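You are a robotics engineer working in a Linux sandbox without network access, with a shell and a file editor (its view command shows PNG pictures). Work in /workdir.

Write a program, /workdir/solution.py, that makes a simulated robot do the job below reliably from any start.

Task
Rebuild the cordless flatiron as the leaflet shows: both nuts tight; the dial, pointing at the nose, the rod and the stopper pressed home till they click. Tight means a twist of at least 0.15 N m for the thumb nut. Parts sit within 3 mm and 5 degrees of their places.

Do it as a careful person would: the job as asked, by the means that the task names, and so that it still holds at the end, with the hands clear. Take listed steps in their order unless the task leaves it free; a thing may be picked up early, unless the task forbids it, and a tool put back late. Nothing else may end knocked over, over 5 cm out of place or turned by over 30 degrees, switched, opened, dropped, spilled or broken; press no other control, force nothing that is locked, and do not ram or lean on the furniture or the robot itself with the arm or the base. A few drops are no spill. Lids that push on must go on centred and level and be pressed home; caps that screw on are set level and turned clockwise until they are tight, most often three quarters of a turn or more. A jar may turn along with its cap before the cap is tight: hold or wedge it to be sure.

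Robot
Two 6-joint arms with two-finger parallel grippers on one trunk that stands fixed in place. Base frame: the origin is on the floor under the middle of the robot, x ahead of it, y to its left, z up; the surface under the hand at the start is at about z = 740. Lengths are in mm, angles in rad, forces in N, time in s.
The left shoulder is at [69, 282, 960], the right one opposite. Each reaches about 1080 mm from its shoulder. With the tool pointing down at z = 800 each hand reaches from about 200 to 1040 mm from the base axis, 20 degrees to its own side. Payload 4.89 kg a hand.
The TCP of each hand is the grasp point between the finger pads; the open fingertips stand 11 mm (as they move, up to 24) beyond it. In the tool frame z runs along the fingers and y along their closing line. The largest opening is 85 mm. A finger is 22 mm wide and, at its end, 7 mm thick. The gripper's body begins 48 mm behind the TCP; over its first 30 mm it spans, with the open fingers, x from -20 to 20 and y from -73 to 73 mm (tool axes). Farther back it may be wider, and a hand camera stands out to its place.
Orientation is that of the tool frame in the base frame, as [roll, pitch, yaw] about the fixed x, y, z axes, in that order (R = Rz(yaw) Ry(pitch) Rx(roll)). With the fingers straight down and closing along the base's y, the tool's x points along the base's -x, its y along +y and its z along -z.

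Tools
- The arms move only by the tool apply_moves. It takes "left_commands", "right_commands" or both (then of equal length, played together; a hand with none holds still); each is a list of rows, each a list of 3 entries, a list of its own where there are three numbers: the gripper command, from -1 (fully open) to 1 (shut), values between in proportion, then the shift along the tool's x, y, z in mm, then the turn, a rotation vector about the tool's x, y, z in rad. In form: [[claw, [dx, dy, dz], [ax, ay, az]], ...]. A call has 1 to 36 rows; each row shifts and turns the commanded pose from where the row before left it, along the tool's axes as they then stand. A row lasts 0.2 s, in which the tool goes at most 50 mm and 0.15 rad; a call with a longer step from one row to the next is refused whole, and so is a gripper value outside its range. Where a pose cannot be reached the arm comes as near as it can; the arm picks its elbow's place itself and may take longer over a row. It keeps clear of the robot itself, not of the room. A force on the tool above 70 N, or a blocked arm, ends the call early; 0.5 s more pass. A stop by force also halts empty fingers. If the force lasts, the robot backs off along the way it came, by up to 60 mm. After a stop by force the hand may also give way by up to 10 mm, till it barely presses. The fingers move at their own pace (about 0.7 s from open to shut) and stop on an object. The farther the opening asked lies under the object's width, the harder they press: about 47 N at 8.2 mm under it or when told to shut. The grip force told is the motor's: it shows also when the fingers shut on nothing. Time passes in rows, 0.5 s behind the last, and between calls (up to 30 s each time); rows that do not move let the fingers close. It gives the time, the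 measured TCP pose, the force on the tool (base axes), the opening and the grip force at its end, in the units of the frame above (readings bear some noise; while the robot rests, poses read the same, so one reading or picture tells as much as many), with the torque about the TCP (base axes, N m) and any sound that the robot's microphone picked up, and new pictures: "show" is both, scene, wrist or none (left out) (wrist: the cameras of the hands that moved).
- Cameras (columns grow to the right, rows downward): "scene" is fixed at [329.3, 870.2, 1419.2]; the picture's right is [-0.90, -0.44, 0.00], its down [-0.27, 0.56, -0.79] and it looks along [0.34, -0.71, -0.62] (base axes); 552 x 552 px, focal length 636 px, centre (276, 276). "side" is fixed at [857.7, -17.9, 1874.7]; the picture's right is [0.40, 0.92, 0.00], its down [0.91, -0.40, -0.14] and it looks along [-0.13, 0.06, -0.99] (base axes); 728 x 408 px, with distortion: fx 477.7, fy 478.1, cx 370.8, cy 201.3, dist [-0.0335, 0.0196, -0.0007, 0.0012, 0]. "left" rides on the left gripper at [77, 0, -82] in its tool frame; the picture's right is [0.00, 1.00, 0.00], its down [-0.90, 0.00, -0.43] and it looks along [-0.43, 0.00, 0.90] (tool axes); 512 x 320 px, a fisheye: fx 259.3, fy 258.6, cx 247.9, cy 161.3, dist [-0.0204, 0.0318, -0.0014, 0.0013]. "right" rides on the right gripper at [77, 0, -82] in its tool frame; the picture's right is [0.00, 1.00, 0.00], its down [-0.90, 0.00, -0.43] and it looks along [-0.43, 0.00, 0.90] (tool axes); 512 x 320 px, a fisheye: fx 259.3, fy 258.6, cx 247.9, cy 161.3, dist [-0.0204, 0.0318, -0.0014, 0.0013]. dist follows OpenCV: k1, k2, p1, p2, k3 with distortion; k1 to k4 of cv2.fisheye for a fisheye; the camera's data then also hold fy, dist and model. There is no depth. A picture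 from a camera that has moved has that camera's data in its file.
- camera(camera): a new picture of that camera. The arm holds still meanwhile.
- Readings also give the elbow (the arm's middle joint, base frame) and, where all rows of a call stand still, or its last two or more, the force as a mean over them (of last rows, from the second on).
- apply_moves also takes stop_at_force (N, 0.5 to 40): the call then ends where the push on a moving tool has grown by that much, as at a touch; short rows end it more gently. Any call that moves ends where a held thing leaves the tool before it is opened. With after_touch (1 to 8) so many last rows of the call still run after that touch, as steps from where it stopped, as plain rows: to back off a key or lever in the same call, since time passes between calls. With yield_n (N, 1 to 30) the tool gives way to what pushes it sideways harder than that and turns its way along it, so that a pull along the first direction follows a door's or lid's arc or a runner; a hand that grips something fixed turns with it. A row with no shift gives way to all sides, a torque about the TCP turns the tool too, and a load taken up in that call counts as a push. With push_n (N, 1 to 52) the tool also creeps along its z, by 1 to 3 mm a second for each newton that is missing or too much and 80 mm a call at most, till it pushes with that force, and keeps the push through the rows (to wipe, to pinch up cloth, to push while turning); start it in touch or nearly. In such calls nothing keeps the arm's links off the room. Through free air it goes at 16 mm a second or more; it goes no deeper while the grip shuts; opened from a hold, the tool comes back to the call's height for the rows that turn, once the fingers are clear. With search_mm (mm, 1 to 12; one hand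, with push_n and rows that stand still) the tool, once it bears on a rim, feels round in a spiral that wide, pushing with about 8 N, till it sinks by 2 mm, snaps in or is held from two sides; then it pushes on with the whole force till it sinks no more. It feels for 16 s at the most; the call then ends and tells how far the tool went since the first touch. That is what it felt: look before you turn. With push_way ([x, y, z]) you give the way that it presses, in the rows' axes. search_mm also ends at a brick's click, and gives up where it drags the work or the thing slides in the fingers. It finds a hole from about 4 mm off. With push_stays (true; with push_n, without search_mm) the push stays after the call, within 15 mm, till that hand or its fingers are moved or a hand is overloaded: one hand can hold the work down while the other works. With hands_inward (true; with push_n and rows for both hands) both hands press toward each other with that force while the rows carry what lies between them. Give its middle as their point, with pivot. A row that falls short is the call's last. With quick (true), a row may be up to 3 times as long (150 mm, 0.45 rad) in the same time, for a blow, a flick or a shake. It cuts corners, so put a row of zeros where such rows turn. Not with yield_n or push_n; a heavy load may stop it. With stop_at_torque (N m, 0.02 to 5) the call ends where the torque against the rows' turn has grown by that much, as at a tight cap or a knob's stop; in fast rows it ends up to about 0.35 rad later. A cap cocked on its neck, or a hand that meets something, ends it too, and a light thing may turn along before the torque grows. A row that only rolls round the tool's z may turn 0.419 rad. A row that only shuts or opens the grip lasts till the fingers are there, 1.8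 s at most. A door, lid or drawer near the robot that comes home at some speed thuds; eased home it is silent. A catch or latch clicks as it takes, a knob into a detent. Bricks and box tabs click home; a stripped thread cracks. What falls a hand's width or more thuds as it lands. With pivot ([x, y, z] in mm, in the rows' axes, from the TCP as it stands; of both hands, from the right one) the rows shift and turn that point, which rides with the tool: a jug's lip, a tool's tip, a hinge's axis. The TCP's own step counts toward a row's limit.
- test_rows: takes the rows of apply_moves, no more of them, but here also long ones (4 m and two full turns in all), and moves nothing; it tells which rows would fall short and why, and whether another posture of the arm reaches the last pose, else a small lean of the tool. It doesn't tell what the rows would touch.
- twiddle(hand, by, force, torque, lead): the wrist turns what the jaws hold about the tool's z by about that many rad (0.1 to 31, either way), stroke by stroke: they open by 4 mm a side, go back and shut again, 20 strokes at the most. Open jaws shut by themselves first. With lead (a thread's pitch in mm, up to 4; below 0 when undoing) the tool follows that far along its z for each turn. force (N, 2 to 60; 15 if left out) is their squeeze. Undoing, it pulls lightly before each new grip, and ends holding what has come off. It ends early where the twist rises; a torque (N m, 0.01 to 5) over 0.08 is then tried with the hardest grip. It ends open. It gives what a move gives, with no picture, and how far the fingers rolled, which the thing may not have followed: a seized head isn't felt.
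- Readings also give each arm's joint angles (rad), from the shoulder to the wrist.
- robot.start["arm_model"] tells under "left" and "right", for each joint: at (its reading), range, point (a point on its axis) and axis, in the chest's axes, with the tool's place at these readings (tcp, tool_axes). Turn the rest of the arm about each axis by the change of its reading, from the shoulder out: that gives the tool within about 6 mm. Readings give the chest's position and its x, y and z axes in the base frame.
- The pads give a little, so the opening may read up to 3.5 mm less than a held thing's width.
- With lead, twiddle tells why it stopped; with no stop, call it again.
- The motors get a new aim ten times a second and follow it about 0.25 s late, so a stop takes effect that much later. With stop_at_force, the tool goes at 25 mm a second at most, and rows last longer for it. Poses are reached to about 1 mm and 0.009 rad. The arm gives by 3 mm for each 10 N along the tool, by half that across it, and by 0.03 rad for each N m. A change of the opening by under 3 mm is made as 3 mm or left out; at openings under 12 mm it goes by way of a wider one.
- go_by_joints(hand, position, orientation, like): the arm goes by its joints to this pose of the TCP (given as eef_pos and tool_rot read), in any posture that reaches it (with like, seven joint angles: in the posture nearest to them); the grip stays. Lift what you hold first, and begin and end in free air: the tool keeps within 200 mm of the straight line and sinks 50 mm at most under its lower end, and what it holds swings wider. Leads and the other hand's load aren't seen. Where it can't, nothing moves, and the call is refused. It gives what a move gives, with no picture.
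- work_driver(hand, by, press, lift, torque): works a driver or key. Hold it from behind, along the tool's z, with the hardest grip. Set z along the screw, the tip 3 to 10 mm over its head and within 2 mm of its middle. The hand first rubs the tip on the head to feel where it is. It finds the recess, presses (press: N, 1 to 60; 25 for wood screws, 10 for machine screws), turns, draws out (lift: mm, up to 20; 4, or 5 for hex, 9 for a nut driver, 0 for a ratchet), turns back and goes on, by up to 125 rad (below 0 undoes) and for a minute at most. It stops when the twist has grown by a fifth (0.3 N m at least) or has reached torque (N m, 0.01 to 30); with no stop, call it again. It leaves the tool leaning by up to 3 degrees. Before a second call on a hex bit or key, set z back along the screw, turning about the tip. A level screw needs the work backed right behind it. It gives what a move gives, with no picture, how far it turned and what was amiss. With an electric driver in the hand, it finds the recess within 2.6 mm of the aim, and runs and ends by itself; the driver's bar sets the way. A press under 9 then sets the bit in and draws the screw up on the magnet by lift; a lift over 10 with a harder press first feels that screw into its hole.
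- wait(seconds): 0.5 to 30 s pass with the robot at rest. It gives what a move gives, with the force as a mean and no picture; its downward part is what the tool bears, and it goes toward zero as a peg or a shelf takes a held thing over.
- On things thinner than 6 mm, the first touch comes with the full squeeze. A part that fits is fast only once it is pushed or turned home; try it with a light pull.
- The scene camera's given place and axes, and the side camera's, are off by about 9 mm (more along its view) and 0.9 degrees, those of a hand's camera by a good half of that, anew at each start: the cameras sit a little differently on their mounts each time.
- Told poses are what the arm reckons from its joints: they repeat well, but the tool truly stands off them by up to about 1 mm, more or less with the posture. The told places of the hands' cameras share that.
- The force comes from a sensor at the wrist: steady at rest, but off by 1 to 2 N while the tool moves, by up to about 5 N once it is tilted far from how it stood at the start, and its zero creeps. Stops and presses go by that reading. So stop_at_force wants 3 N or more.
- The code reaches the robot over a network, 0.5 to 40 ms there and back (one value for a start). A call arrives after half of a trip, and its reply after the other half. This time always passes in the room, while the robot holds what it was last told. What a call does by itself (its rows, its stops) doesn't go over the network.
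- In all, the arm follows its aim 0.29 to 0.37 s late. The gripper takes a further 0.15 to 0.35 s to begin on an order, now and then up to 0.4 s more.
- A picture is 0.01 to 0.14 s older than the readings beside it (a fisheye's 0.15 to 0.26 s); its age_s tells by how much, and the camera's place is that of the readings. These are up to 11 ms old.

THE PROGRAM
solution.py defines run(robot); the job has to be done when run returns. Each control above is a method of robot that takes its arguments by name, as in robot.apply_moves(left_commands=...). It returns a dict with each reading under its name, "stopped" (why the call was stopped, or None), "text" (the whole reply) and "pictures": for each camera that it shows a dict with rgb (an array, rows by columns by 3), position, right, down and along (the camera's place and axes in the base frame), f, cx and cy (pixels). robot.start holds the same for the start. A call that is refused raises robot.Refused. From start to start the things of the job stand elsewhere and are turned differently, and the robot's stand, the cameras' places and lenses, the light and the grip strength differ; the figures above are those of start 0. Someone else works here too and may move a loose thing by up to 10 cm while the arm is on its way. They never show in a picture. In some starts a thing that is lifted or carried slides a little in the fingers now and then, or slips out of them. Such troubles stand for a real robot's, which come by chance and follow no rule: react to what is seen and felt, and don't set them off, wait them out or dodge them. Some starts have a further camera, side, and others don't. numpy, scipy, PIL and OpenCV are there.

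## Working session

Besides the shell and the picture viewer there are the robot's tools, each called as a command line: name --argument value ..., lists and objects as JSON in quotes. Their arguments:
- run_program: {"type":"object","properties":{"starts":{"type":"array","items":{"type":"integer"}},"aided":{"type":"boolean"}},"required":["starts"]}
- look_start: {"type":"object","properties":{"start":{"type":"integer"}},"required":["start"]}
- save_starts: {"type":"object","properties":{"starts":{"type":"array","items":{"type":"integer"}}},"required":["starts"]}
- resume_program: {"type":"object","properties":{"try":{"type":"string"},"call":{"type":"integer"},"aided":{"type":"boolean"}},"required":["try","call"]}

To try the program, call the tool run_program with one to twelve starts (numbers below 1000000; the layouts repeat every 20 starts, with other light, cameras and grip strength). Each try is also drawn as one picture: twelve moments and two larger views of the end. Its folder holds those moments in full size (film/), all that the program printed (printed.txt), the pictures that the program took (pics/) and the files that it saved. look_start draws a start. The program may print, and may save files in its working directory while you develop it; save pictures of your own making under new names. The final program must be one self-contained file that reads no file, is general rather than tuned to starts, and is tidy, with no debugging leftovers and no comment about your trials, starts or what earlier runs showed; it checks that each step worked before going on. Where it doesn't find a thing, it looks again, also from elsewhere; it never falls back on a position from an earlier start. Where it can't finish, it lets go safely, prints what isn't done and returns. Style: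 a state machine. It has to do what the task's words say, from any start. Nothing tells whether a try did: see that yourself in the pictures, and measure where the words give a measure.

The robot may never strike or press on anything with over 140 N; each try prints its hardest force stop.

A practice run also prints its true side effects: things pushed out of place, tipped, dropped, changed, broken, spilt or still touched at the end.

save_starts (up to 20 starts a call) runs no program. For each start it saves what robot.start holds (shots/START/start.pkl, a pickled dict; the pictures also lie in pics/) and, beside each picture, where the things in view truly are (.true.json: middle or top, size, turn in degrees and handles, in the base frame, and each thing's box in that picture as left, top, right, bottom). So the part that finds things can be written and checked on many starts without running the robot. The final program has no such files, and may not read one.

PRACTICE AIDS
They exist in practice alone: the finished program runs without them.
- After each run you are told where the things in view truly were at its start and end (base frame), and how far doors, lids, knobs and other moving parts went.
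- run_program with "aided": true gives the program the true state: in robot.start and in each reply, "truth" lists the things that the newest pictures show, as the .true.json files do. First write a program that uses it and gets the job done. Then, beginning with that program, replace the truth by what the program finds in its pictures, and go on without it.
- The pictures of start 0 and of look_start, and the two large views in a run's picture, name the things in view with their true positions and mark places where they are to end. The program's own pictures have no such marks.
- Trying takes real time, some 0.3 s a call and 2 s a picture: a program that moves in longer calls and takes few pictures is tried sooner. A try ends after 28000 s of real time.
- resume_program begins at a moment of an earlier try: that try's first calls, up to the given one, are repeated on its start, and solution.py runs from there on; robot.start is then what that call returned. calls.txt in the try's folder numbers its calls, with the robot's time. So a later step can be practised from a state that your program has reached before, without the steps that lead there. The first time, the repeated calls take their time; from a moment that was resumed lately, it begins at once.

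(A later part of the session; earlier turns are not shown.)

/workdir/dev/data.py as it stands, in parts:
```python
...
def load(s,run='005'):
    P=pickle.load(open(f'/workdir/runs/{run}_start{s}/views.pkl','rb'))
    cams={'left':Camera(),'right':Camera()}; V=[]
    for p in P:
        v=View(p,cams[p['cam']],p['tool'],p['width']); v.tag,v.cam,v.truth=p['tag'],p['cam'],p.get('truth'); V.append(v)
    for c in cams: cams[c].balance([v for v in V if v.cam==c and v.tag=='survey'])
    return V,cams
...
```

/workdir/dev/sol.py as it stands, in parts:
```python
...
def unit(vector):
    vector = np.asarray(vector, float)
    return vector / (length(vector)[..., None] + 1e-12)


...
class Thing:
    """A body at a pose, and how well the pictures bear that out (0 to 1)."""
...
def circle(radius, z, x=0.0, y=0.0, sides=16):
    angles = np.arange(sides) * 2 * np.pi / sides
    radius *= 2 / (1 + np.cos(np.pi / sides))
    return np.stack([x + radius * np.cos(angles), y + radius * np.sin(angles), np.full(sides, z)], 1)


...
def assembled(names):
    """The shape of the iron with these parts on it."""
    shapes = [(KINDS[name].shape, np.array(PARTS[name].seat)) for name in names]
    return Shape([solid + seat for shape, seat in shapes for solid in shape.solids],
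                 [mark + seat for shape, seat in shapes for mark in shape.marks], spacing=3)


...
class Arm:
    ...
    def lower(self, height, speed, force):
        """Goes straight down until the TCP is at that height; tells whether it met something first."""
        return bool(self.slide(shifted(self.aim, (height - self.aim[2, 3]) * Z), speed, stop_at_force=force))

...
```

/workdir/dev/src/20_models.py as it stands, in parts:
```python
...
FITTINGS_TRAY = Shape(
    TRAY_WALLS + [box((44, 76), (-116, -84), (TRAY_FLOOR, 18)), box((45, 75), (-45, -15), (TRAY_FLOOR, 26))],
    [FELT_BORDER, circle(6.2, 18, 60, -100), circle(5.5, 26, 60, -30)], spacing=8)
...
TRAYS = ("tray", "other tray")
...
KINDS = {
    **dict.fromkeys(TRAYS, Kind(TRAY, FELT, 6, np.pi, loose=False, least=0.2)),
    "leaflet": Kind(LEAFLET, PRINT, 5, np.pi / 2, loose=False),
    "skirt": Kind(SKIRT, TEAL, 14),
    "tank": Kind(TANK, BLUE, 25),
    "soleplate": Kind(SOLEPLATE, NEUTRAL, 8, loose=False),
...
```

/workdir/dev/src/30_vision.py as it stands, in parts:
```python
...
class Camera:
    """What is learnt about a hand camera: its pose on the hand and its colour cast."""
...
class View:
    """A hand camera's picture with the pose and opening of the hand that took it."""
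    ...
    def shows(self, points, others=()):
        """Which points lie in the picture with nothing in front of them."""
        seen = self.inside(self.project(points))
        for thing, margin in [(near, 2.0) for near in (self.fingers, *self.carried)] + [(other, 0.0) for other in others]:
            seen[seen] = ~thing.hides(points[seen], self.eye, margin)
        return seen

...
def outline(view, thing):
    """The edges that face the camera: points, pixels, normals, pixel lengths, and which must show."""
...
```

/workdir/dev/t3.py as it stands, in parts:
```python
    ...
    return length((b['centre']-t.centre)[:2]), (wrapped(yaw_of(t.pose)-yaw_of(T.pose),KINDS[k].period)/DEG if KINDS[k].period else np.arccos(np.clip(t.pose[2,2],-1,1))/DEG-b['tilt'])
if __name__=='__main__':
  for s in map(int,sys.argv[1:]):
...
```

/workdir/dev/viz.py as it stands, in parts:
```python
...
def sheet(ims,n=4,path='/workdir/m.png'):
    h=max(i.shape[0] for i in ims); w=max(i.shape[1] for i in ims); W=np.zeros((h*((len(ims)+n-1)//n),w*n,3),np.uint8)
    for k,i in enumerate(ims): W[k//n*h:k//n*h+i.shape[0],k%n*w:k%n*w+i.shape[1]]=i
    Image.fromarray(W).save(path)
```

run_program --starts '[4,5]' --aided true

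```text
start 4: the program ran to its end; ended at 429 s after 263 calls; force stops 0; side effects: none; picture: runs/007_start4/film.png
truly, at the start (base frame, mm): soleplate middle [713.0, 103.0, 795.0], turned 12.0 degrees; steam gasket middle [635.0, -391.0, 745.0], turned 92.0 degrees; iron skirt middle [732.0, 311.0, 759.0], turned 7.0 degrees; water tank middle [652.0, 418.0, 773.0], turned 7.0 degrees; heel block middle [729.0, 451.0, 773.0], turned -28.0 degrees; iron handle middle [884.0, -237.0, 754.0], turned -78.0 degrees; thermostat dial middle [764.0, -254.0, 752.0], turned -92.0 degrees; thumb nut middle [728.0, -127.0, 748.0], turned -150.0 degrees; thumb nut middle [796.0, -158.0, 754.0], turned 164.0 degrees; anti-scale rod middle [828.0, -285.0, 754.0], turned -121.0 degrees; filler stopper middle [664.0, -337.0, 757.0], turned -119.0 degrees; housing tray middle [725.0, 361.0, 745.0], turned -83.0 degrees; fittings tray middle [786.0, -257.0, 753.0], turned -78.0 degrees
truly, at the end (base frame, mm): soleplate middle [601.0, 4.0, 795.0], turned 0.0 degrees; steam gasket middle [581.0, 4.0, 755.0], turned 87.0 degrees; iron skirt middle [603.0, 4.0, 763.0], turned 0.0 degrees; water tank middle [550.0, 4.0, 797.0], turned 0.0 degrees; heel block middle [701.0, 5.0, 797.0], turned -180.0 degrees; iron handle middle [627.0, 5.0, 833.0], turned 0.0 degrees; thermostat dial middle [640.0, 5.0, 777.0], turned 4.0 degrees; thumb nut middle [728.0, -127.0, 748.0], turned -150.0 degrees; thumb nut middle [798.0, -154.0, 754.0], turned 176.0 degrees; anti-scale rod middle [828.0, -285.0, 754.0], turned -121.0 degrees; filler stopper middle [664.0, -337.0, 757.0], turned -119.0 degrees; fittings tray middle [786.0, -257.0, 753.0], turned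 -78.0 degrees; leaflet middle [1026.0, 50.0, 873.0], turned -90.0 degrees; housing tray middle [725.0, 361.0, 745.0], turned -83.0 degrees
Not done: front nut, rear nut, stopper, rod (the right arm stopped on its way: stopped in row 6 (right hand): the held thing left the tool; the commanded pose is now the measured one).

start 5: the program ran to its end; ended at 164 s after 102 calls; force stops 0; side effects: none; picture: runs/007_start5/film.png
truly, at the start (base frame, mm): soleplate middle [727.0, -50.0, 795.0], turned 113.0 degrees; steam gasket middle [646.0, -369.0, 751.0], turned -3.0 degrees; iron skirt middle [765.0, 220.0, 759.0], turned -179.0 degrees; water tank middle [672.0, 432.0, 767.0], turned -15.0 degrees; heel block middle [790.0, 326.0, 773.0], turned 50.0 degrees; iron handle middle [874.0, -351.0, 754.0], turned -82.0 degrees; thermostat dial middle [724.0, -388.0, 752.0], turned 20.0 degrees; thumb nut middle [714.0, -274.0, 754.0], turned 37.0 degrees; thumb nut middle [802.0, -394.0, 754.0], turned 71.0 degrees; anti-scale rod middle [808.0, -469.0, 754.0], turned 143.0 degrees; filler stopper middle [665.0, -417.0, 755.0], turned 84.0 degrees; fittings tray middle [775.0, -365.0, 753.0], turned -82.0 degrees; housing tray middle [769.0, 246.0, 745.0], turned -90.0 degrees
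truly, at the end (base frame, mm): soleplate middle [600.0, -6.0, 795.0], turned 2.0 degrees; steam gasket middle [580.0, -6.0, 755.0], turned -2.0 degrees; iron skirt middle [795.0, 242.0, 759.0], turned -178.0 degrees; water tank middle [672.0, 432.0, 767.0], turned -15.0 degrees; heel block middle [790.0, 326.0, 773.0], turned 50.0 degrees; iron handle middle [874.0, -351.0, 754.0], turned -82.0 degrees; thermostat dial middle [724.0, -388.0, 752.0], turned 20.0 degrees; thumb nut middle [714.0, -274.0, 754.0], turned 37.0 degrees; thumb nut middle [802.0, -394.0, 754.0], turned 71.0 degrees; anti-scale rod middle [808.0, -469.0, 754.0], turned 143.0 degrees; filler stopper middle [665.0, -417.0, 755.0], turned 84.0 degrees; housing tray middle [769.0, 246.0, 745.0], turned -90.0 degrees; leaflet middle [1030.0, -68.0, 873.0], turned -90.0 degrees; yellow napkin middle [695.0, 638.0, 754.0], its own corners [[755.0, 728.0, 752.0], [706.0, 674.0, 741.0], [624.0, 528.0, 742.0], [668.0, 703.0, 741.0]], 29% lying open
Not done: skirt, dial, heel block, tank, handle, front nut, rear nut, stopper, rod (the skirt has moved).
```

```bash
cd /workdir; cut -c1-250 runs/007_start4/log.txt | sed 's/stop_at_force/saf/; s/the commanded pose.*//'
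```

```text
[0] t=0 cpu=1 SURVEY soleplate r
[22] t=27 cpu=10 FIND soleplate r
[22] t=27 cpu=10 CALIBRATE soleplate r
[34] t=53 cpu=14 FIND soleplate r
  found [712.3 103.5 795. ] yaw 12.45 tilt 0.0 score 0.65 err [-0.7  0.5  0. ] true yaw 12.0 tilt 0
[38] t=63 cpu=15 GRIP soleplate r
  plan SET_DOWN pitch 0 cost 0.0 yaw 102.45 lee 0
    [41]  z 894.9 F [ 0.  -0.8  0.5] w 24.3 g 0.3 
    [46] {'saf': 7} z 835.3 F [ 0.3 -0.2  0.6] w 24.3 g 0.0 
    [47]  z 835.3 F [-0.4 -0.6  0.5] w 6.1 g 44.1 
[48] t=78 cpu=16 SET_DOWN soleplate r
    [50] {'saf': 10} z 854.4 F [ 0.6  0.2 -1.7] w 6.1 g 44.1 stopped in row 4 (right hand): the force on the tool changed by as much as was asked; 
    [51]  z 854.4 F [0.2 0.2 0. ] w 23.9 g 0.1 
[52] t=84 cpu=16 CHECK soleplate r
  iron [553.2   4.7 740.5] 0.89 0.74 err [0.1 0.4 0.5] true yaw 1.0 tilt 0
[56] t=90 cpu=17 FIND gasket r
  found [ 634.6 -391.   744.7] yaw 0.0 tilt 0.0 score 0.81 err [-0.4 -0.  -0.3] true yaw 92.0 tilt 0
[60] t=97 cpu=17 GRIP gasket r
  plan MOUNT pitch 0 cost 0.0 yaw 15.0 lee 0
    [63]  z 795.0 F [ 0.5  0.  -0.6] w 39.9 g 0.2 
    [65] {'saf': 7} z 766.0 F [-0.1 -0.4  0.2] w 39.5 g 0.1 
    [66]  z 766.0 F [ 0.1 -0.7  0.5] w 19.8 g 7.9 
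[67] t=108 cpu=18 MOUNT gasket r
  load [0.4 0.4 0.3] r [ 0.1 -0.  -0. ] 0.71
  load [0.4 0.4 0.3] r [ 0.1 -0.  -0. ] 0.72
  iron [552.5   4.4 740.6] 0.98 0.7 err [-0.5  0.2  0.6] true yaw 1.0 tilt 0
  load [0.4 0.4 0.3] r [ 0.1 -0.  -0. ] 0.7
  iron [552.4   4.6 740.7] 0.87 0.69 err [-0.6  0.3  0.7] true yaw 1.0 tilt 0
    [78] {'saf': 12} z 805.8 F [ 0.4 -0.3  0.2] w 19.8 g 7.8 
    [79] {'saf': 12} z 780.2 F [0.1 0.  0.4] w 20.9 g 13.7 
    [80] {'saf': 12} z 775.8 F [-2.3 -2.   9.5] w 20.9 g 13.8 
    [81]  z 775.7 F [-0.1 -0.6  0.8] w 25.5 g 0.0 
[82] t=130 cpu=18 CHECK gasket r
  iron [552.7   4.8 741.2] 0.97 0.65 err [-0.3  0.6  1.2] true yaw 1.0 tilt 0
[86] t=135 cpu=18 FIND skirt r
[87] t=138 cpu=18 CALIBRATE skirt l
[99] t=155 cpu=20 FIND skirt l
  found [730.6 310.6 759.5] yaw 6.71 tilt 0.0 score 0.77 err [-1.4 -0.4  0.5] true yaw 7.0 tilt 0
[103] t=162 cpu=21 GRIP skirt l
  plan MOUNT pitch 0 cost 0.0 yaw 6.71 lee 0
    [106]  z 817.3 F [-0.6 -0.1  0.3] w 71.1 g 0.1 
    [108] {'saf': 7} z 778.3 F [-0.6  0.   0.2] w 71.1 g 0.1 
    [109]  z 778.4 F [-0.3 -0.4  0. ] w 54.0 g 39.8 
[110] t=172 cpu=21 MOUNT skirt l
  load [0.  0.2 0.9] r [ 0.6  0.2 -0.2] 0.76
  load [0.  0.2 0.9] r [ 0.6  0.1 -0.2] 0.74
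  iron [559.3   5.  742.2] -0.18 0.42 err [ 6.3 -0.2  2.2] true yaw 1.0 tilt 0
  load [0.  0.2 0.9] r [ 0.7  0.2 -0.2] 0.77
  iron [553.    4.8 740.4] 0.64 0.79 err [-0.   0.3  0.4] true yaw 1.0 tilt 0
    [118] {'saf': 12} z 876.0 F [-0.1 -0.6 -0.4] w 54.0 g 39.9 
    [119] {'saf': 12} z 786.5 F [ 0.  -0.2  0.1] w 54.0 g 39.5 
    [120] {'saf': 12} z 782.3 F [-2.2  0.4  9.6] w 54.0 g 39.7 
    [121]  z 782.3 F [-0.4 -0.6  0.8] w 71.1 g 0.1 
[122] t=194 cpu=21 CHECK skirt l
  iron [553.8   4.3 740.7] 0.45 0.73 err [ 0.8 -0.3  0.7] true yaw 1.0 tilt 0
[126] t=200 cpu=22 FIND dial l
  found [ 764.2 -254.1  752.3] yaw -92.19 tilt 0.0 score 0.45 err [ 0.2 -0.1  0.3] true yaw -92.0 tilt 0
[131] t=210 cpu=22 GRIP dial r
  plan MOUNT pitch 0 cost 0.0 yaw -32.19 lee 0
    [134]  z 803.5 F [ 0.1 -0.4  0.4] w 59.3 g 0.0 
    [136] {'saf': 7} z 772.0 F [ 0.2 -0.5  0.9] w 59.3 g 0.1 
    [137]  z 772.0 F [ 0.3 -0.6  1. ] w 42.2 g 38.2 
[138] t=223 cpu=23 MOUNT dial r
  load [0.2 0.3 0.9] r [0.1 0.1 2. ] 0.7
  load [0.2 0.3 0.9] r [0.1 0.1 1.8] 0.69
  iron [553.2   3.4 741.6] 0.78 0.67 err [ 0.2 -1.   1.6] true yaw 1.0 tilt 0
  load [0.  0.4 0.9] r [0.1 0.1 0.7] 0.63
  iron [553.3   3.6 741.7] 0.72 0.62 err [ 0.3 -0.8  1.7] true yaw 1.0 tilt 0
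    [146] {'saf': 12} z 802.6 F [-1.2  0.   4. ] w 42.2 g 38.3 
    [147] {'saf': 12} z 802.6 F [-1.4  0.3  4.4] w 42.2 g 38.5 
    [148] {'saf': 12} z 802.1 F [0.3 0.1 1.5] w 42.2 g 38.7 stopped in row 7 (right hand): the force on the tool changed by as much as was asked; 
    [149]  z 802.1 F [-0.2 -0.6  0.5] w 58.9 g 0.0 
[150] t=241 cpu=23 PRESS dial r
    [152] {'saf': 5} z 808.4 F [-0.1 -0.5  1.3] w 0.0 g 35.1 stopped in row 9 (right hand): the force on the tool changed by as much as was asked; 
    [153] {'push_n': 20} z 806.8 F [-3.  -2.4 19.9] w 0.0 g 35.3 heard: snap
    [154] {'push_n': 35} z 806.7 F [-6.4 -4.6 35.7] w 0.0 g 34.3 
    [155] {'push_n': 50} z 806.6 F [-9.7 -6.6 50.5] w 0.0 g 34.7 
[156] t=255 cpu=23 CHECK dial r
  iron [554.    4.4 741.9] 0.77 0.67 err [-0.   0.1  1.9] true yaw 1.0 tilt 0
[160] t=261 cpu=24 FIND heel block r
  found [728.6 451.3 773.5] yaw -27.78 tilt 0.0 score 0.71 err [-0.4  0.3  0.5] true yaw -28.0 tilt 0
[165] t=271 cpu=24 GRIP heel block l
  plan MOUNT pitch 0 cost 0.0 yaw 62.22 lee 0
    [168]  z 847.0 F [-0.6  0.2 -0.4] w 51.3 g 0.1 
    [170] {'saf': 7} z 794.7 F [-0.7 -0.8  0.6] w 51.3 g 0.0 
    [171]  z 795.0 F [-0.6  0.   0.4] w 31.5 g 43.9 
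[172] t=284 cpu=25 MOUNT heel block l
  load [-2.7 -0.1  3.1] r [-0.   0.   0.4] 0.67
  load [-2.7 -0.1  3.2] r [0.1 0.1 0.9] 0.68
  iron [553.8   4.5 741.7] 0.57 0.7 err [-0.2  0.   1.7] true yaw 1.0 tilt 0
  load [-2.7 -0.1  3.2] r [0.1 0.  0.4] 0.69
  iron [553.7   4.7 741.3] 0.48 0.66 err [-0.4  0.1  1.3] true yaw 1.0 tilt 0
    [182] {'saf': 12} z 896.3 F [-0.3 -0.1 -0.2] w 31.5 g 44.1 
    [183] {'saf': 12} z 826.2 F [-0.3 -0.3 -0.3] w 31.5 g 43.9 
    [184] {'saf': 12} z 820.9 F [-1.7  0.   5.9] w 31.5 g 43.7 
    [185]  z 820.9 F [-0.6 -0.3  0.3] w 51.3 g 0.0 
[186] t=310 cpu=25 CHECK heel block l
  iron [553.9   4.5 741.2] 0.45 0.72 err [-0.2 -0.1  1.2] true yaw 1.0 tilt 0
[190] t=315 cpu=26 FIND tank l
  found [652.  417.4 773.5] yaw 6.55 tilt 0.0 score 0.69 err [-0.  -0.6  0.5] true yaw 7.0 tilt 0
[194] t=322 cpu=27 GRIP tank l
  plan MOUNT pitch 0 cost 0.0 yaw 6.55 lee 0
    [197]  z 845.1 F [-0.6 -0.2  0.3] w 69.9 g 0.0 
    [202] {'saf': 7} z 785.0 F [-0.8 -0.2  0.5] w 69.9 g 0.0 
    [203]  z 785.0 F [-0.8 -0.2  0.5] w 52.1 g 37.8 
[204] t=336 cpu=27 MOUNT tank l
  load [-0.2  0.1  0.7] r [ 0.  -0.2  0.1] 0.77
  load [-0.2  0.1  0.7] r [-0.1 -0.1  0. ] 0.74
  iron [553.6   4.4 741. ] 0.5 0.71 err [-0.4 -0.1  1. ] true yaw 1.0 tilt 0
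  load [-0.1  0.1  0.6] r [0.2 0.  0.1] 0.73
  iron [553.6   4.3 741. ] 0.58 0.72 err [-0.4 -0.2  1.1] true yaw 1.0 tilt 0
    [212] {'saf': 12} z 883.3 F [-1.1 -0.4  0. ] w 52.1 g 37.7 
    [213] {'saf': 12} z 864.7 F [-1.  -0.6  0.1] w 52.1 g 37.1 stopped in row 7 (left hand): the force on the tool changed by as much as was asked; 
    [214] {'push_n': 12, 'search_mm': 3} z 814.4 F [-1.3  0.4  2.5] w 52.1 g 37.1 the left tool went since the first touch: [-1.4, 0.0, -50.3] | stopped in row 5 (left hand): it sank and bears again, or is held from two sides; 
    [215]  z 814.4 F [-0.9 -0.4  0.5] w 70.3 g 0.1 
[216] t=361 cpu=27 CHECK tank l
  iron [552.6   4.1 741.6] 0.44 0.73 err [-0.5 -0.5  1.6] true yaw 1.0 tilt 0
[220] t=365 cpu=28 FIND handle l
  found [ 884.  -236.9  754. ] yaw -78.07 tilt 0.0 score 0.72 err [-0.   0.1 -0. ] true yaw -78.0 tilt 0
[225] t=374 cpu=29 GRIP handle r
  plan MOUNT pitch 0 cost 0.0 yaw -78.07 lee 0
    [228]  z 806.8 F [ 0.6 -0.1  0.9] w 47.9 g 0.1 
    [230] {'saf': 7} z 771.7 F [-0.1 -0.3  1.1] w 47.9 g 0.0 
    [231]  z 771.7 F [-0.3 -0.6  1.5] w 30.0 g 44.5 
[232] t=386 cpu=29 MOUNT handle r
  load [0.1 0.5 2.9] r [-0.8  0.   0. ] 0.83
  load [0.2 0.5 2.7] r [-1.3  0.2  0. ] 0.85
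  iron [552.9   4.1 741.9] 0.74 0.6 err [-0.1 -0.2  1.9] true yaw 1.0 tilt 0
  load [0.2 0.5 2.6] r [-1.5  0.3 -0. ] 0.87
  iron [552.9   4.2 741.9] 0.7 0.63 err [-0.2 -0.2  1.9] true yaw 1.0 tilt 0
    [243] {'saf': 12} z 874.6 F [-0.7  1.8  1. ] w 30.0 g 44.2 
    [244] {'saf': 12} z 859.0 F [0.2 2.3 1.3] w 30.0 g 43.9 
    [245] {'saf': 12} z 854.1 F [-1.1 -1.5  9.1] w 30.0 g 44.3 
    [246]  z 854.1 F [ 0.3 -0.4  0.6] w 47.9 g 0.1 
[247] t=408 cpu=30 CHECK handle r
  iron [552.9   3.9 741.5] 0.61 0.7 err [-0.1  0.4  1.5] true yaw 0.0 tilt 0
[251] t=413 cpu=30 FIND front nut r
  found [ 796.5 -157.6  754. ] yaw 0.0 tilt 0.0 score 0.64 err [ 0.5  0.4 -0. ] true yaw 164.0 tilt 0
[255] t=418 cpu=30 GRIP front nut r
  plan MOUNT pitch 0 cost 0.7 yaw 15.0 lee 0
    [258]  z 806.9 F [-0.6 -0.8 -0.1] w 41.4 g 0.1 
    [260] {'saf': 7} z 774.8 F [-0.1 -0.7  0.4] w 41.4 g 0.1 
    [261]  z 774.8 F [ 0.  -0.6  0.5] w 23.9 g 37.3 
[262] t=427 cpu=31 MOUNT front nut r
    [263]  z 901.3 F [-0.3 -0.1  0.4] w 14.4 g 0.0 heard: thud | stopped in row 6 (right hand): the held thing left the tool; 
  SETBACK mount the right arm stopped on its way: stopped in row 6 (right hand): the held thing left the tool; 
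[263] t=429 cpu=31 RECOVER front nut r
[263] t=429 cpu=31 FINISH front nut r
```

```bash
cd /workdir/dev; cat > rv.py <<'EOF'
from viz import *
import sys,glob
def runviews(run,s):
    P=pickle.load(open(glob.glob(f'/workdir/runs/{int(run):03d}_start{s}/views.pkl')[0],'rb')); V={}
    for p in P:
        c=Camera(); c.mount,c.cast=p['mount'],p['cast']; p['rgb']=cv2.imdecode(p['rgb'],-1); v=View(p,c,p['tool'],p['width']); v.p=p
        v.things={n:Thing(FITTINGS_TRAY if f else assembled(p['built']) if n=='soleplate' and p['built'] else KINDS[n].shape,T,sc) for n,(T,sc,f) in p['things'].items()}
        v.load=None if p['load'] is None else Thing(KINDS[p['name']].shape,p['tool']@p['load'])
        V[p['n']]=v
    return V
def draw(v,things=None,k=1.):
    im=cv2.resize((255*(v.rgb/255.)**.8).astype(np.uint8),None,fx=k,fy=k,interpolation=cv2.INTER_CUBIC)
    if things is None: things=[t for n,t in v.things.items() if n not in('leaflet',)+TRAYS]+([v.load] if v.load else [])
    for t in things:
        pts,px,n,sz,sure=outline(v,t); ok=v.shows(pts+1.5*unit(v.eye-pts),[o for o in things if o is not t])&sure
        for q in (px[ok]+.5)*k-.5: cv2.circle(im,(int(q[0]*16),int(q[1]*16)),10,(255,0,0),-1,cv2.LINE_AA,4)
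    cv2.putText(im,f"{v.p['n']} {v.p['state']} {v.p['name']}",(3,14),0,.5,(0,255,0),1,cv2.LINE_AA); return im
if __name__=='__main__':
    ims=[]
    for a in sys.argv[2:]:
        s,ns=a.split(':'); V=runviews(sys.argv[1],s)
        for r in ns.split(','):
            lo,hi=(list(map(int,r.split('-')))*2)[:2]; ims+=[draw(v) for n,v in V.items() if lo<=n<=hi]
    sheet(ims,min(3,len(ims)))
EOF
python rv.py 7 4:110-117,138-145,172-180; python -c "
from rv import *
V=runviews(7,4); print([(t['name'],t['foot_top_z']) for t in V[250].p['truth'] if 'yaw' in t][:7])"; ls -la --time-style=full-iso ../runs/007_start4 | head
```

```text
total 18612
drwxr-xr-x  4 agent agent     4096 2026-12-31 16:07:50.468947948 +0000 .
drwxr-xr-x 21 agent agent     4096 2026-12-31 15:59:00.116712310 +0000 ..
-rw-r--r--  1 agent agent     5747 1970-01-01 00:00:00.000000000 +0000 calls.txt
drwxr-xr-x  2 agent agent     4096 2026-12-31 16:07:50.436947947 +0000 film
-rw-r--r--  1 agent agent  1229387 1970-01-01 00:00:00.000000000 +0000 film.png
-rw-r--r--  1 agent agent     9389 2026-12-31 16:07:36.907709688 +0000 log.txt
drwxr-xr-x  2 agent agent     4096 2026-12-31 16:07:28.829042389 +0000 pics
-rw-r--r--  1 agent agent      185 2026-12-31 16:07:36.907709688 +0000 printed.txt
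-rw-r--r--  1 agent agent    80862 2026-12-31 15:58:58.294723637 +0000 solution.pyTraceback (most recent call last):
  File "<string>", line 3, in <module>
    V=runviews(7,4); print([(t['name'],t['foot_top_z']) for t in V[250].p['truth'] if 'yaw' in t][:7])
                                                                 ~^^^^^
KeyError: 250
```

View /workdir/m.png

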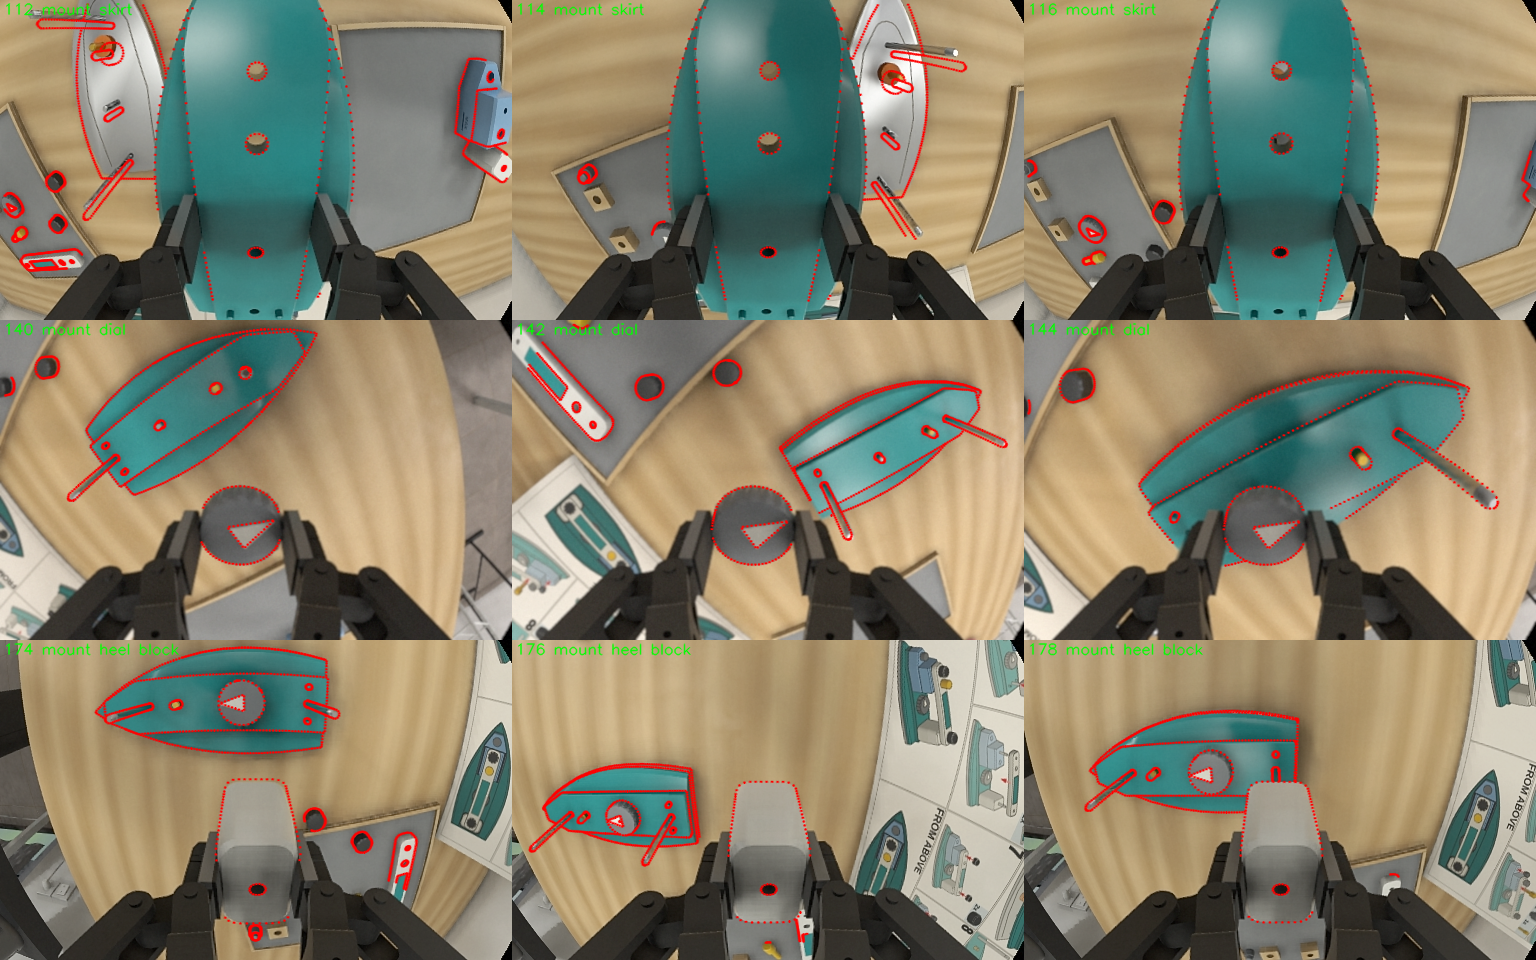

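```bash
cd /workdir/dev; ls -la . src; wc -l src/*; cat src/10_geometry.py
```

```text
.:
total 1244
drwxr-xr-x 3 agent agent   4096 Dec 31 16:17 .
drwxr-xr-x 7 agent agent   4096 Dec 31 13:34 ..
-rwxr-xr-x 1 agent agent     90 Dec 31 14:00 build.sh
-rw-r--r-- 1 agent agent    427 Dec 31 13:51 c1.py
-rw-r--r-- 1 agent agent    628 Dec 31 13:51 c2.py
-rw-r--r-- 1 agent agent   1886 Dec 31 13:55 c3.py
-rw-r--r-- 1 agent agent   1269 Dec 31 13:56 c4.py
-rw-r--r-- 1 agent agent    542 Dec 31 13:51 cal_left.pkl
-rw-r--r-- 1 agent agent    362 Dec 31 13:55 cal_right.pkl
-rw-r--r-- 1 agent agent   1429 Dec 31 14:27 col.py
-rw-r--r-- 1 agent agent    888 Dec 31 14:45 data.py
-rw-r--r-- 1 agent agent   3796 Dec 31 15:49 dbg.py
-rw-r--r-- 1 agent agent    413 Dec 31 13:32 e1.py
-rw-r--r-- 1 agent agent   2874 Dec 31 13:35 e2.py
-rw-r--r-- 1 agent agent   2754 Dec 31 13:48 e3.py
-rw-r--r-- 1 agent agent    812 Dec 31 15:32 e4.py
-rw-r--r-- 1 agent agent   1089 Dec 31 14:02 fake.py
-rw-r--r-- 1 agent agent   2771 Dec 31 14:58 g1.py
-rw-r--r-- 1 agent agent   2354 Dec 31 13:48 lib0.py
-rw-r--r-- 1 agent agent    473 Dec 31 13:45 mont.py
-rw-r--r-- 1 agent agent    635 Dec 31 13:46 mont2.py
-rw-r--r-- 1 agent agent    457 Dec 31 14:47 mount0.pkl
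-rw-r--r-- 1 agent agent    457 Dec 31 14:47 mount1.pkl
-rw-r--r-- 1 agent agent    457 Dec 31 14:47 mount10.pkl
-rw-r--r-- 1 agent agent    457 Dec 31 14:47 mount14.pkl
-rw-r--r-- 1 agent agent    457 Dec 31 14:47 mount16.pkl
-rw-r--r-- 1 agent agent    457 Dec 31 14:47 mount18.pkl
-rw-r--r-- 1 agent agent    457 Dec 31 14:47 mount2.pkl
-rw-r--r-- 1 agent agent    457 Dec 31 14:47 mount3.pkl
-rw-r--r-- 1 agent agent    457 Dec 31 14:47 mount4.pkl
-rw-r--r-- 1 agent agent    457 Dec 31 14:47 mount5.pkl
-rw-r--r-- 1 agent agent    457 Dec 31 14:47 mount8.pkl
-rw-r--r-- 1 agent agent    457 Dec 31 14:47 mount9.pkl
-rw-r--r-- 1 agent agent   2988 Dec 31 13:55 off.py
-rw-r--r-- 1 agent agent   3943 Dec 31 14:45 refine.py
-rw-r--r-- 1 agent agent   1495 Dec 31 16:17 rv.py
-rw-r--r-- 1 agent agent  77066 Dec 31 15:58 sol.py
drwxr-xr-x 2 agent agent   4096 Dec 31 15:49 src
-rw-r--r-- 1 agent agent   1123 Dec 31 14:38 t1.py
-rw-r--r-- 1 agent agent   1349 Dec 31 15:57 t10.py
-rw-r--r-- 1 agent agent    346 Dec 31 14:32 t2.py
-rw-r--r-- 1 agent agent   1935 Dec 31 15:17 t3.py
-rw-r--r-- 1 agent agent    811 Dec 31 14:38 t4.py
-rw-r--r-- 1 agent agent    337 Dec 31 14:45 t5.py
-rw-r--r-- 1 agent agent    508 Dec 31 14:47 t6.py
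-rw-r--r-- 1 agent agent   1114 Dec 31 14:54 t7.py
-rw-r--r-- 1 agent agent    643 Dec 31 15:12 t8.py
-rw-r--r-- 1 agent agent   1581 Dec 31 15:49 t9.py
-rw-r--r-- 1 agent agent 998456 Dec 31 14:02 views.pkl
-rw-r--r-- 1 agent agent   1859 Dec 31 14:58 viz.py

src:
total 96
drwxr-xr-x 2 agent agent  4096 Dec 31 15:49 .
drwxr-xr-x 3 agent agent  4096 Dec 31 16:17 ..
-rw-r--r-- 1 agent agent  8774 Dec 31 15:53 10_geometry.py
-rw-r--r-- 1 agent agent  7012 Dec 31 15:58 20_models.py
-rw-r--r-- 1 agent agent  4648 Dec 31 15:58 25_parts.py
-rw-r--r-- 1 agent agent 16127 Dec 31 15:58 30_vision.py
-rw-r--r-- 1 agent agent  3786 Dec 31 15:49 35_finding.py
-rw-r--r-- 1 agent agent  8152 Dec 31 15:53 40_arm.py
-rw-r--r-- 1 agent agent  8001 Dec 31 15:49 50_room.py
-rw-r--r-- 1 agent agent  4910 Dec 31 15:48 60_planning.py
-rw-r--r-- 1 agent agent 15656 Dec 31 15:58 70_job.py
  232 src/10_geometry.py
  155 src/20_models.py
  100 src/25_parts.py
  328 src/30_vision.py
   79 src/35_finding.py
  179 src/40_arm.py
  142 src/50_room.py
  102 src/60_planning.py
  354 src/70_job.py
 1671 total
"""Rebuilds the cordless flatiron in the order of the leaflet.

The hand cameras find every part by fitting a model of its edges to their
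pictures.  A state machine then takes each part through finding, gripping,
mounting and checking, and goes back a step whenever a check fails.

Lengths are in mm, angles in rad, poses are 4 x 4 matrices in the base frame.
"""
import itertools
from dataclasses import dataclass
from enum import Enum, auto
from functools import cached_property, lru_cache

import cv2
import numpy as np
from scipy.spatial import ConvexHull
from scipy.spatial.transform import Rotation

# --------------------------------------------------------------------------
# Geometry
# --------------------------------------------------------------------------

DEG = np.pi / 180
X, Y, Z = np.eye(3)
FINGERS_DOWN = np.diag([-1.0, 1.0, -1.0])


def frame(xyz=(0, 0, 0), turn=(0, 0, 0)):
    """A pose from a position and a rotation vector or matrix."""
    turn = np.asarray(turn, float)
    pose = np.eye(4)
    pose[:3, :3] = turn if turn.ndim == 2 else cv2.Rodrigues(turn)[0]
    pose[:3, 3] = xyz
    return pose


def inverse(pose):
    return frame(-pose[:3, 3] @ pose[:3, :3], pose[:3, :3].T)


def moved(pose, points):
    return np.asarray(points, float) @ pose[:3, :3].T + pose[:3, 3]


def shifted(pose, by):
    return frame(by) @ pose


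def turned(pose, turn, about):
    """The pose turned by a rotation vector about a point, both in base axes."""
    return frame(about, turn) @ frame(-np.asarray(about, float)) @ pose


def turn_of(pose):
    return Rotation.from_matrix(pose[:3, :3]).as_rotvec()


def yaw_of(pose):
    return np.arctan2(pose[1, 0], pose[0, 0])


def length(vector):
    return np.linalg.norm(vector, axis=-1)


def unit(vector):
    vector = np.asarray(vector, float)
    return vector / (length(vector)[..., None] + 1e-12)


def wrapped(angle, period=2 * np.pi):
    return (angle + period / 2) % period - period / 2


def swing(start, end):
    """The rotation vector that takes one direction to another by the shortest way."""
    axis = np.cross(start, end)
    return unit(axis) * np.arctan2(length(axis), np.dot(start, end))


def gap(first, second):
    """Distance and angle between two poses."""
    return length(first[:3, 3] - second[:3, 3]), length(turn_of(inverse(first) @ second))


def tool_pose(xyz, yaw=0.0, lean=(0, 0, 0)):
    """Fingers down, turned by yaw (at 0 the camera is on the robot's side), then leant."""
    return frame(xyz, lean) @ frame(turn=yaw * Z) @ frame(turn=FINGERS_DOWN)


def attitude(tool):
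    """The yaw and the lean that `tool_pose` takes."""
    lean = swing(-Z, tool[:3, 2])
    return yaw_of(frame(turn=-lean) @ tool @ frame(turn=FINGERS_DOWN)), lean


class Shape:
    """A rigid body: convex solids, each given by its corners, and outlines printed on them."""

    def __init__(self, solids, marks=(), spacing=2.0):
        self.solids = [np.asarray(solid, float) for solid in solids]
        self.marks = [np.asarray(mark, float) for mark in marks]
        self.spacing = spacing
        self.hulls = [ConvexHull(solid) for solid in self.solids]
        planes = [np.unique(hull.equations.round(4), axis=0) for hull in self.hulls]
        self.planes = np.concatenate(planes).astype(np.float32)
        self.first_plane = np.cumsum([0] + [len(p) for p in planes[:-1]])
        self.corners = np.concatenate(self.solids)
        self.low, self.high = self.corners.min(0), self.corners.max(0)
        self.centre = (self.low + self.high) / 2
        self.radius = length(self.corners - self.centre).max()

    def _segments(self):
        """Ends, the normals on both sides and whether it is a mark, for every edge."""
        for hull in self.hulls:
            for face, neighbours in enumerate(hull.neighbors):
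                for skipped, other in enumerate(neighbours):
                    left, right = hull.equations[[face, other], :3]
                    if other > face and left @ right < 0.9999:
                        start, end = hull.points[np.delete(hull.simplices[face], skipped)]
                        yield start, end, left, right, False
        for mark in self.marks:
            normal = unit(np.cross(mark[1] - mark[0], mark[2] - mark[1]))
            for start, end in zip(mark, np.roll(mark, -1, axis=0)):
                yield start, end, normal, normal, True

    @cached_property
    def edges(self):
        """Short pieces of edge: middles, extents, both normals, and which are marks."""
        pieces = []
        for start, end, left, right, is_mark in self._segments():
            count = max(1, round(length(end - start) / self.spacing))
            step = (end - start) / count
            pieces += [(start + (i + 0.5) * step, step, left, right, is_mark) for i in range(count)]
        return [np.array(column) for column in zip(*pieces)]

    @cached_property
    def skin(self):
        """Sparse points on the body, to test for clearance."""
        points = np.concatenate([self.corners, self.edges[0]])
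        cells = np.round(points / max(3.0, self.spacing))
        return points[np.unique(cells, axis=0, return_index=True)[1]]

    @cached_property
    def clouds(self):
        """Points on each solid, close enough to outline it through a fisheye."""
        on_solid = np.maximum.reduceat(self._heights(self.skin), self.first_plane) < 0.01
        return [np.concatenate([solid, self.skin[on]]) for solid, on in zip(self.solids, on_solid)]

    def _heights(self, points):
        return self.planes[:, :3] @ np.asarray(points, np.float32).T + self.planes[:, 3:]

    def distance(self, points):
        """A lower bound of each point's distance from the body; below zero inside it."""
        return np.maximum.reduceat(self._heights(points), self.first_plane).min(0)

    def hides(self, points, eye, margin):
        """Which points the body, grown by the margin, hides from the eye."""
        near, far = self._heights(points) - margin, self._heights([eye]) - margin
        crossing = near / (near - far + 1e-9)
        enters = np.where(near > 0, np.where(far > 0, 2.0, crossing), 0.0)
        leaves = np.where((far > 0) & (near <= 0), crossing, 1.0)
        return (np.maximum.reduceat(enters, self.first_plane)
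                < np.minimum.reduceat(leaves, self.first_plane)).any(0)


@dataclass(eq=False)
class Thing:
    """A body at a pose, and how well the pictures bear that out (0 to 1)."""
    shape: Shape
    pose: np.ndarray
    score: float = 0.0

    @property
    def centre(self):
        return moved(self.pose, self.shape.centre)

    @property
    def corners(self):
        return moved(self.pose, self.shape.corners)

    def distance(self, points, within=60.0):
        """Each point's distance from the thing, capped at `within`."""
        local = moved(inverse(self.pose), points)
        outside = length(np.maximum(0, np.maximum(self.shape.low - local, local - self.shape.high)))
        near = outside < within
        result = np.full(len(local), float(within))
        if near.any():
            inner = self.shape.distance(local[near])
            result[near] = np.minimum(within, np.where(outside[near] > 0, np.maximum(inner, outside[near]), inner))
        return result

    def hides(self, points, eye, margin):
        back = inverse(self.pose)
        points, eye = moved(back, points), moved(back, eye)
        near = length(np.cross(unit(points - eye), self.shape.centre - eye)) < self.shape.radius + margin
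        hidden = np.zeros(len(points), bool)
        if near.any():
            hidden[near] = self.shape.hides(points[near], eye, margin)
        return hidden


def box(xs, ys, zs):
    return np.array(list(itertools.product(xs, ys, zs)), float)


def circle(radius, z, x=0.0, y=0.0, sides=16):
    angles = np.arange(sides) * 2 * np.pi / sides
    radius *= 2 / (1 + np.cos(np.pi / sides))
    return np.stack([x + radius * np.cos(angles), y + radius * np.sin(angles), np.full(sides, z)], 1)


def lathe(profile, x=0.0, y=0.0, sides=24):
    """An upright round solid from (radius, z) pairs."""
    return np.concatenate([circle(radius, z, x, y, sides) for radius, z in profile])


def mirrored(*layers):
    """A solid that is symmetric in y, from layers (z, [(x, half width), ...])."""
    return np.array([(x, side * y, z) for z, outline in layers for x, y in outline for side in (1, -1)])


def rounded(start, end, half_width, radius):
    """Half the outline of a rectangle with round corners."""
    arc = [(radius * (1 - np.cos(a)), half_width - radius * (1 - np.sin(a))) for a in np.linspace(0, np.pi / 2, 4)]
    return [(start + dx, y) for dx, y in arc] + [(end - dx, y) for dx, y in arc]


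def rectangle(xs, ys, z):
    return box(xs, ys, [z])[[0, 2, 3, 1]]
```

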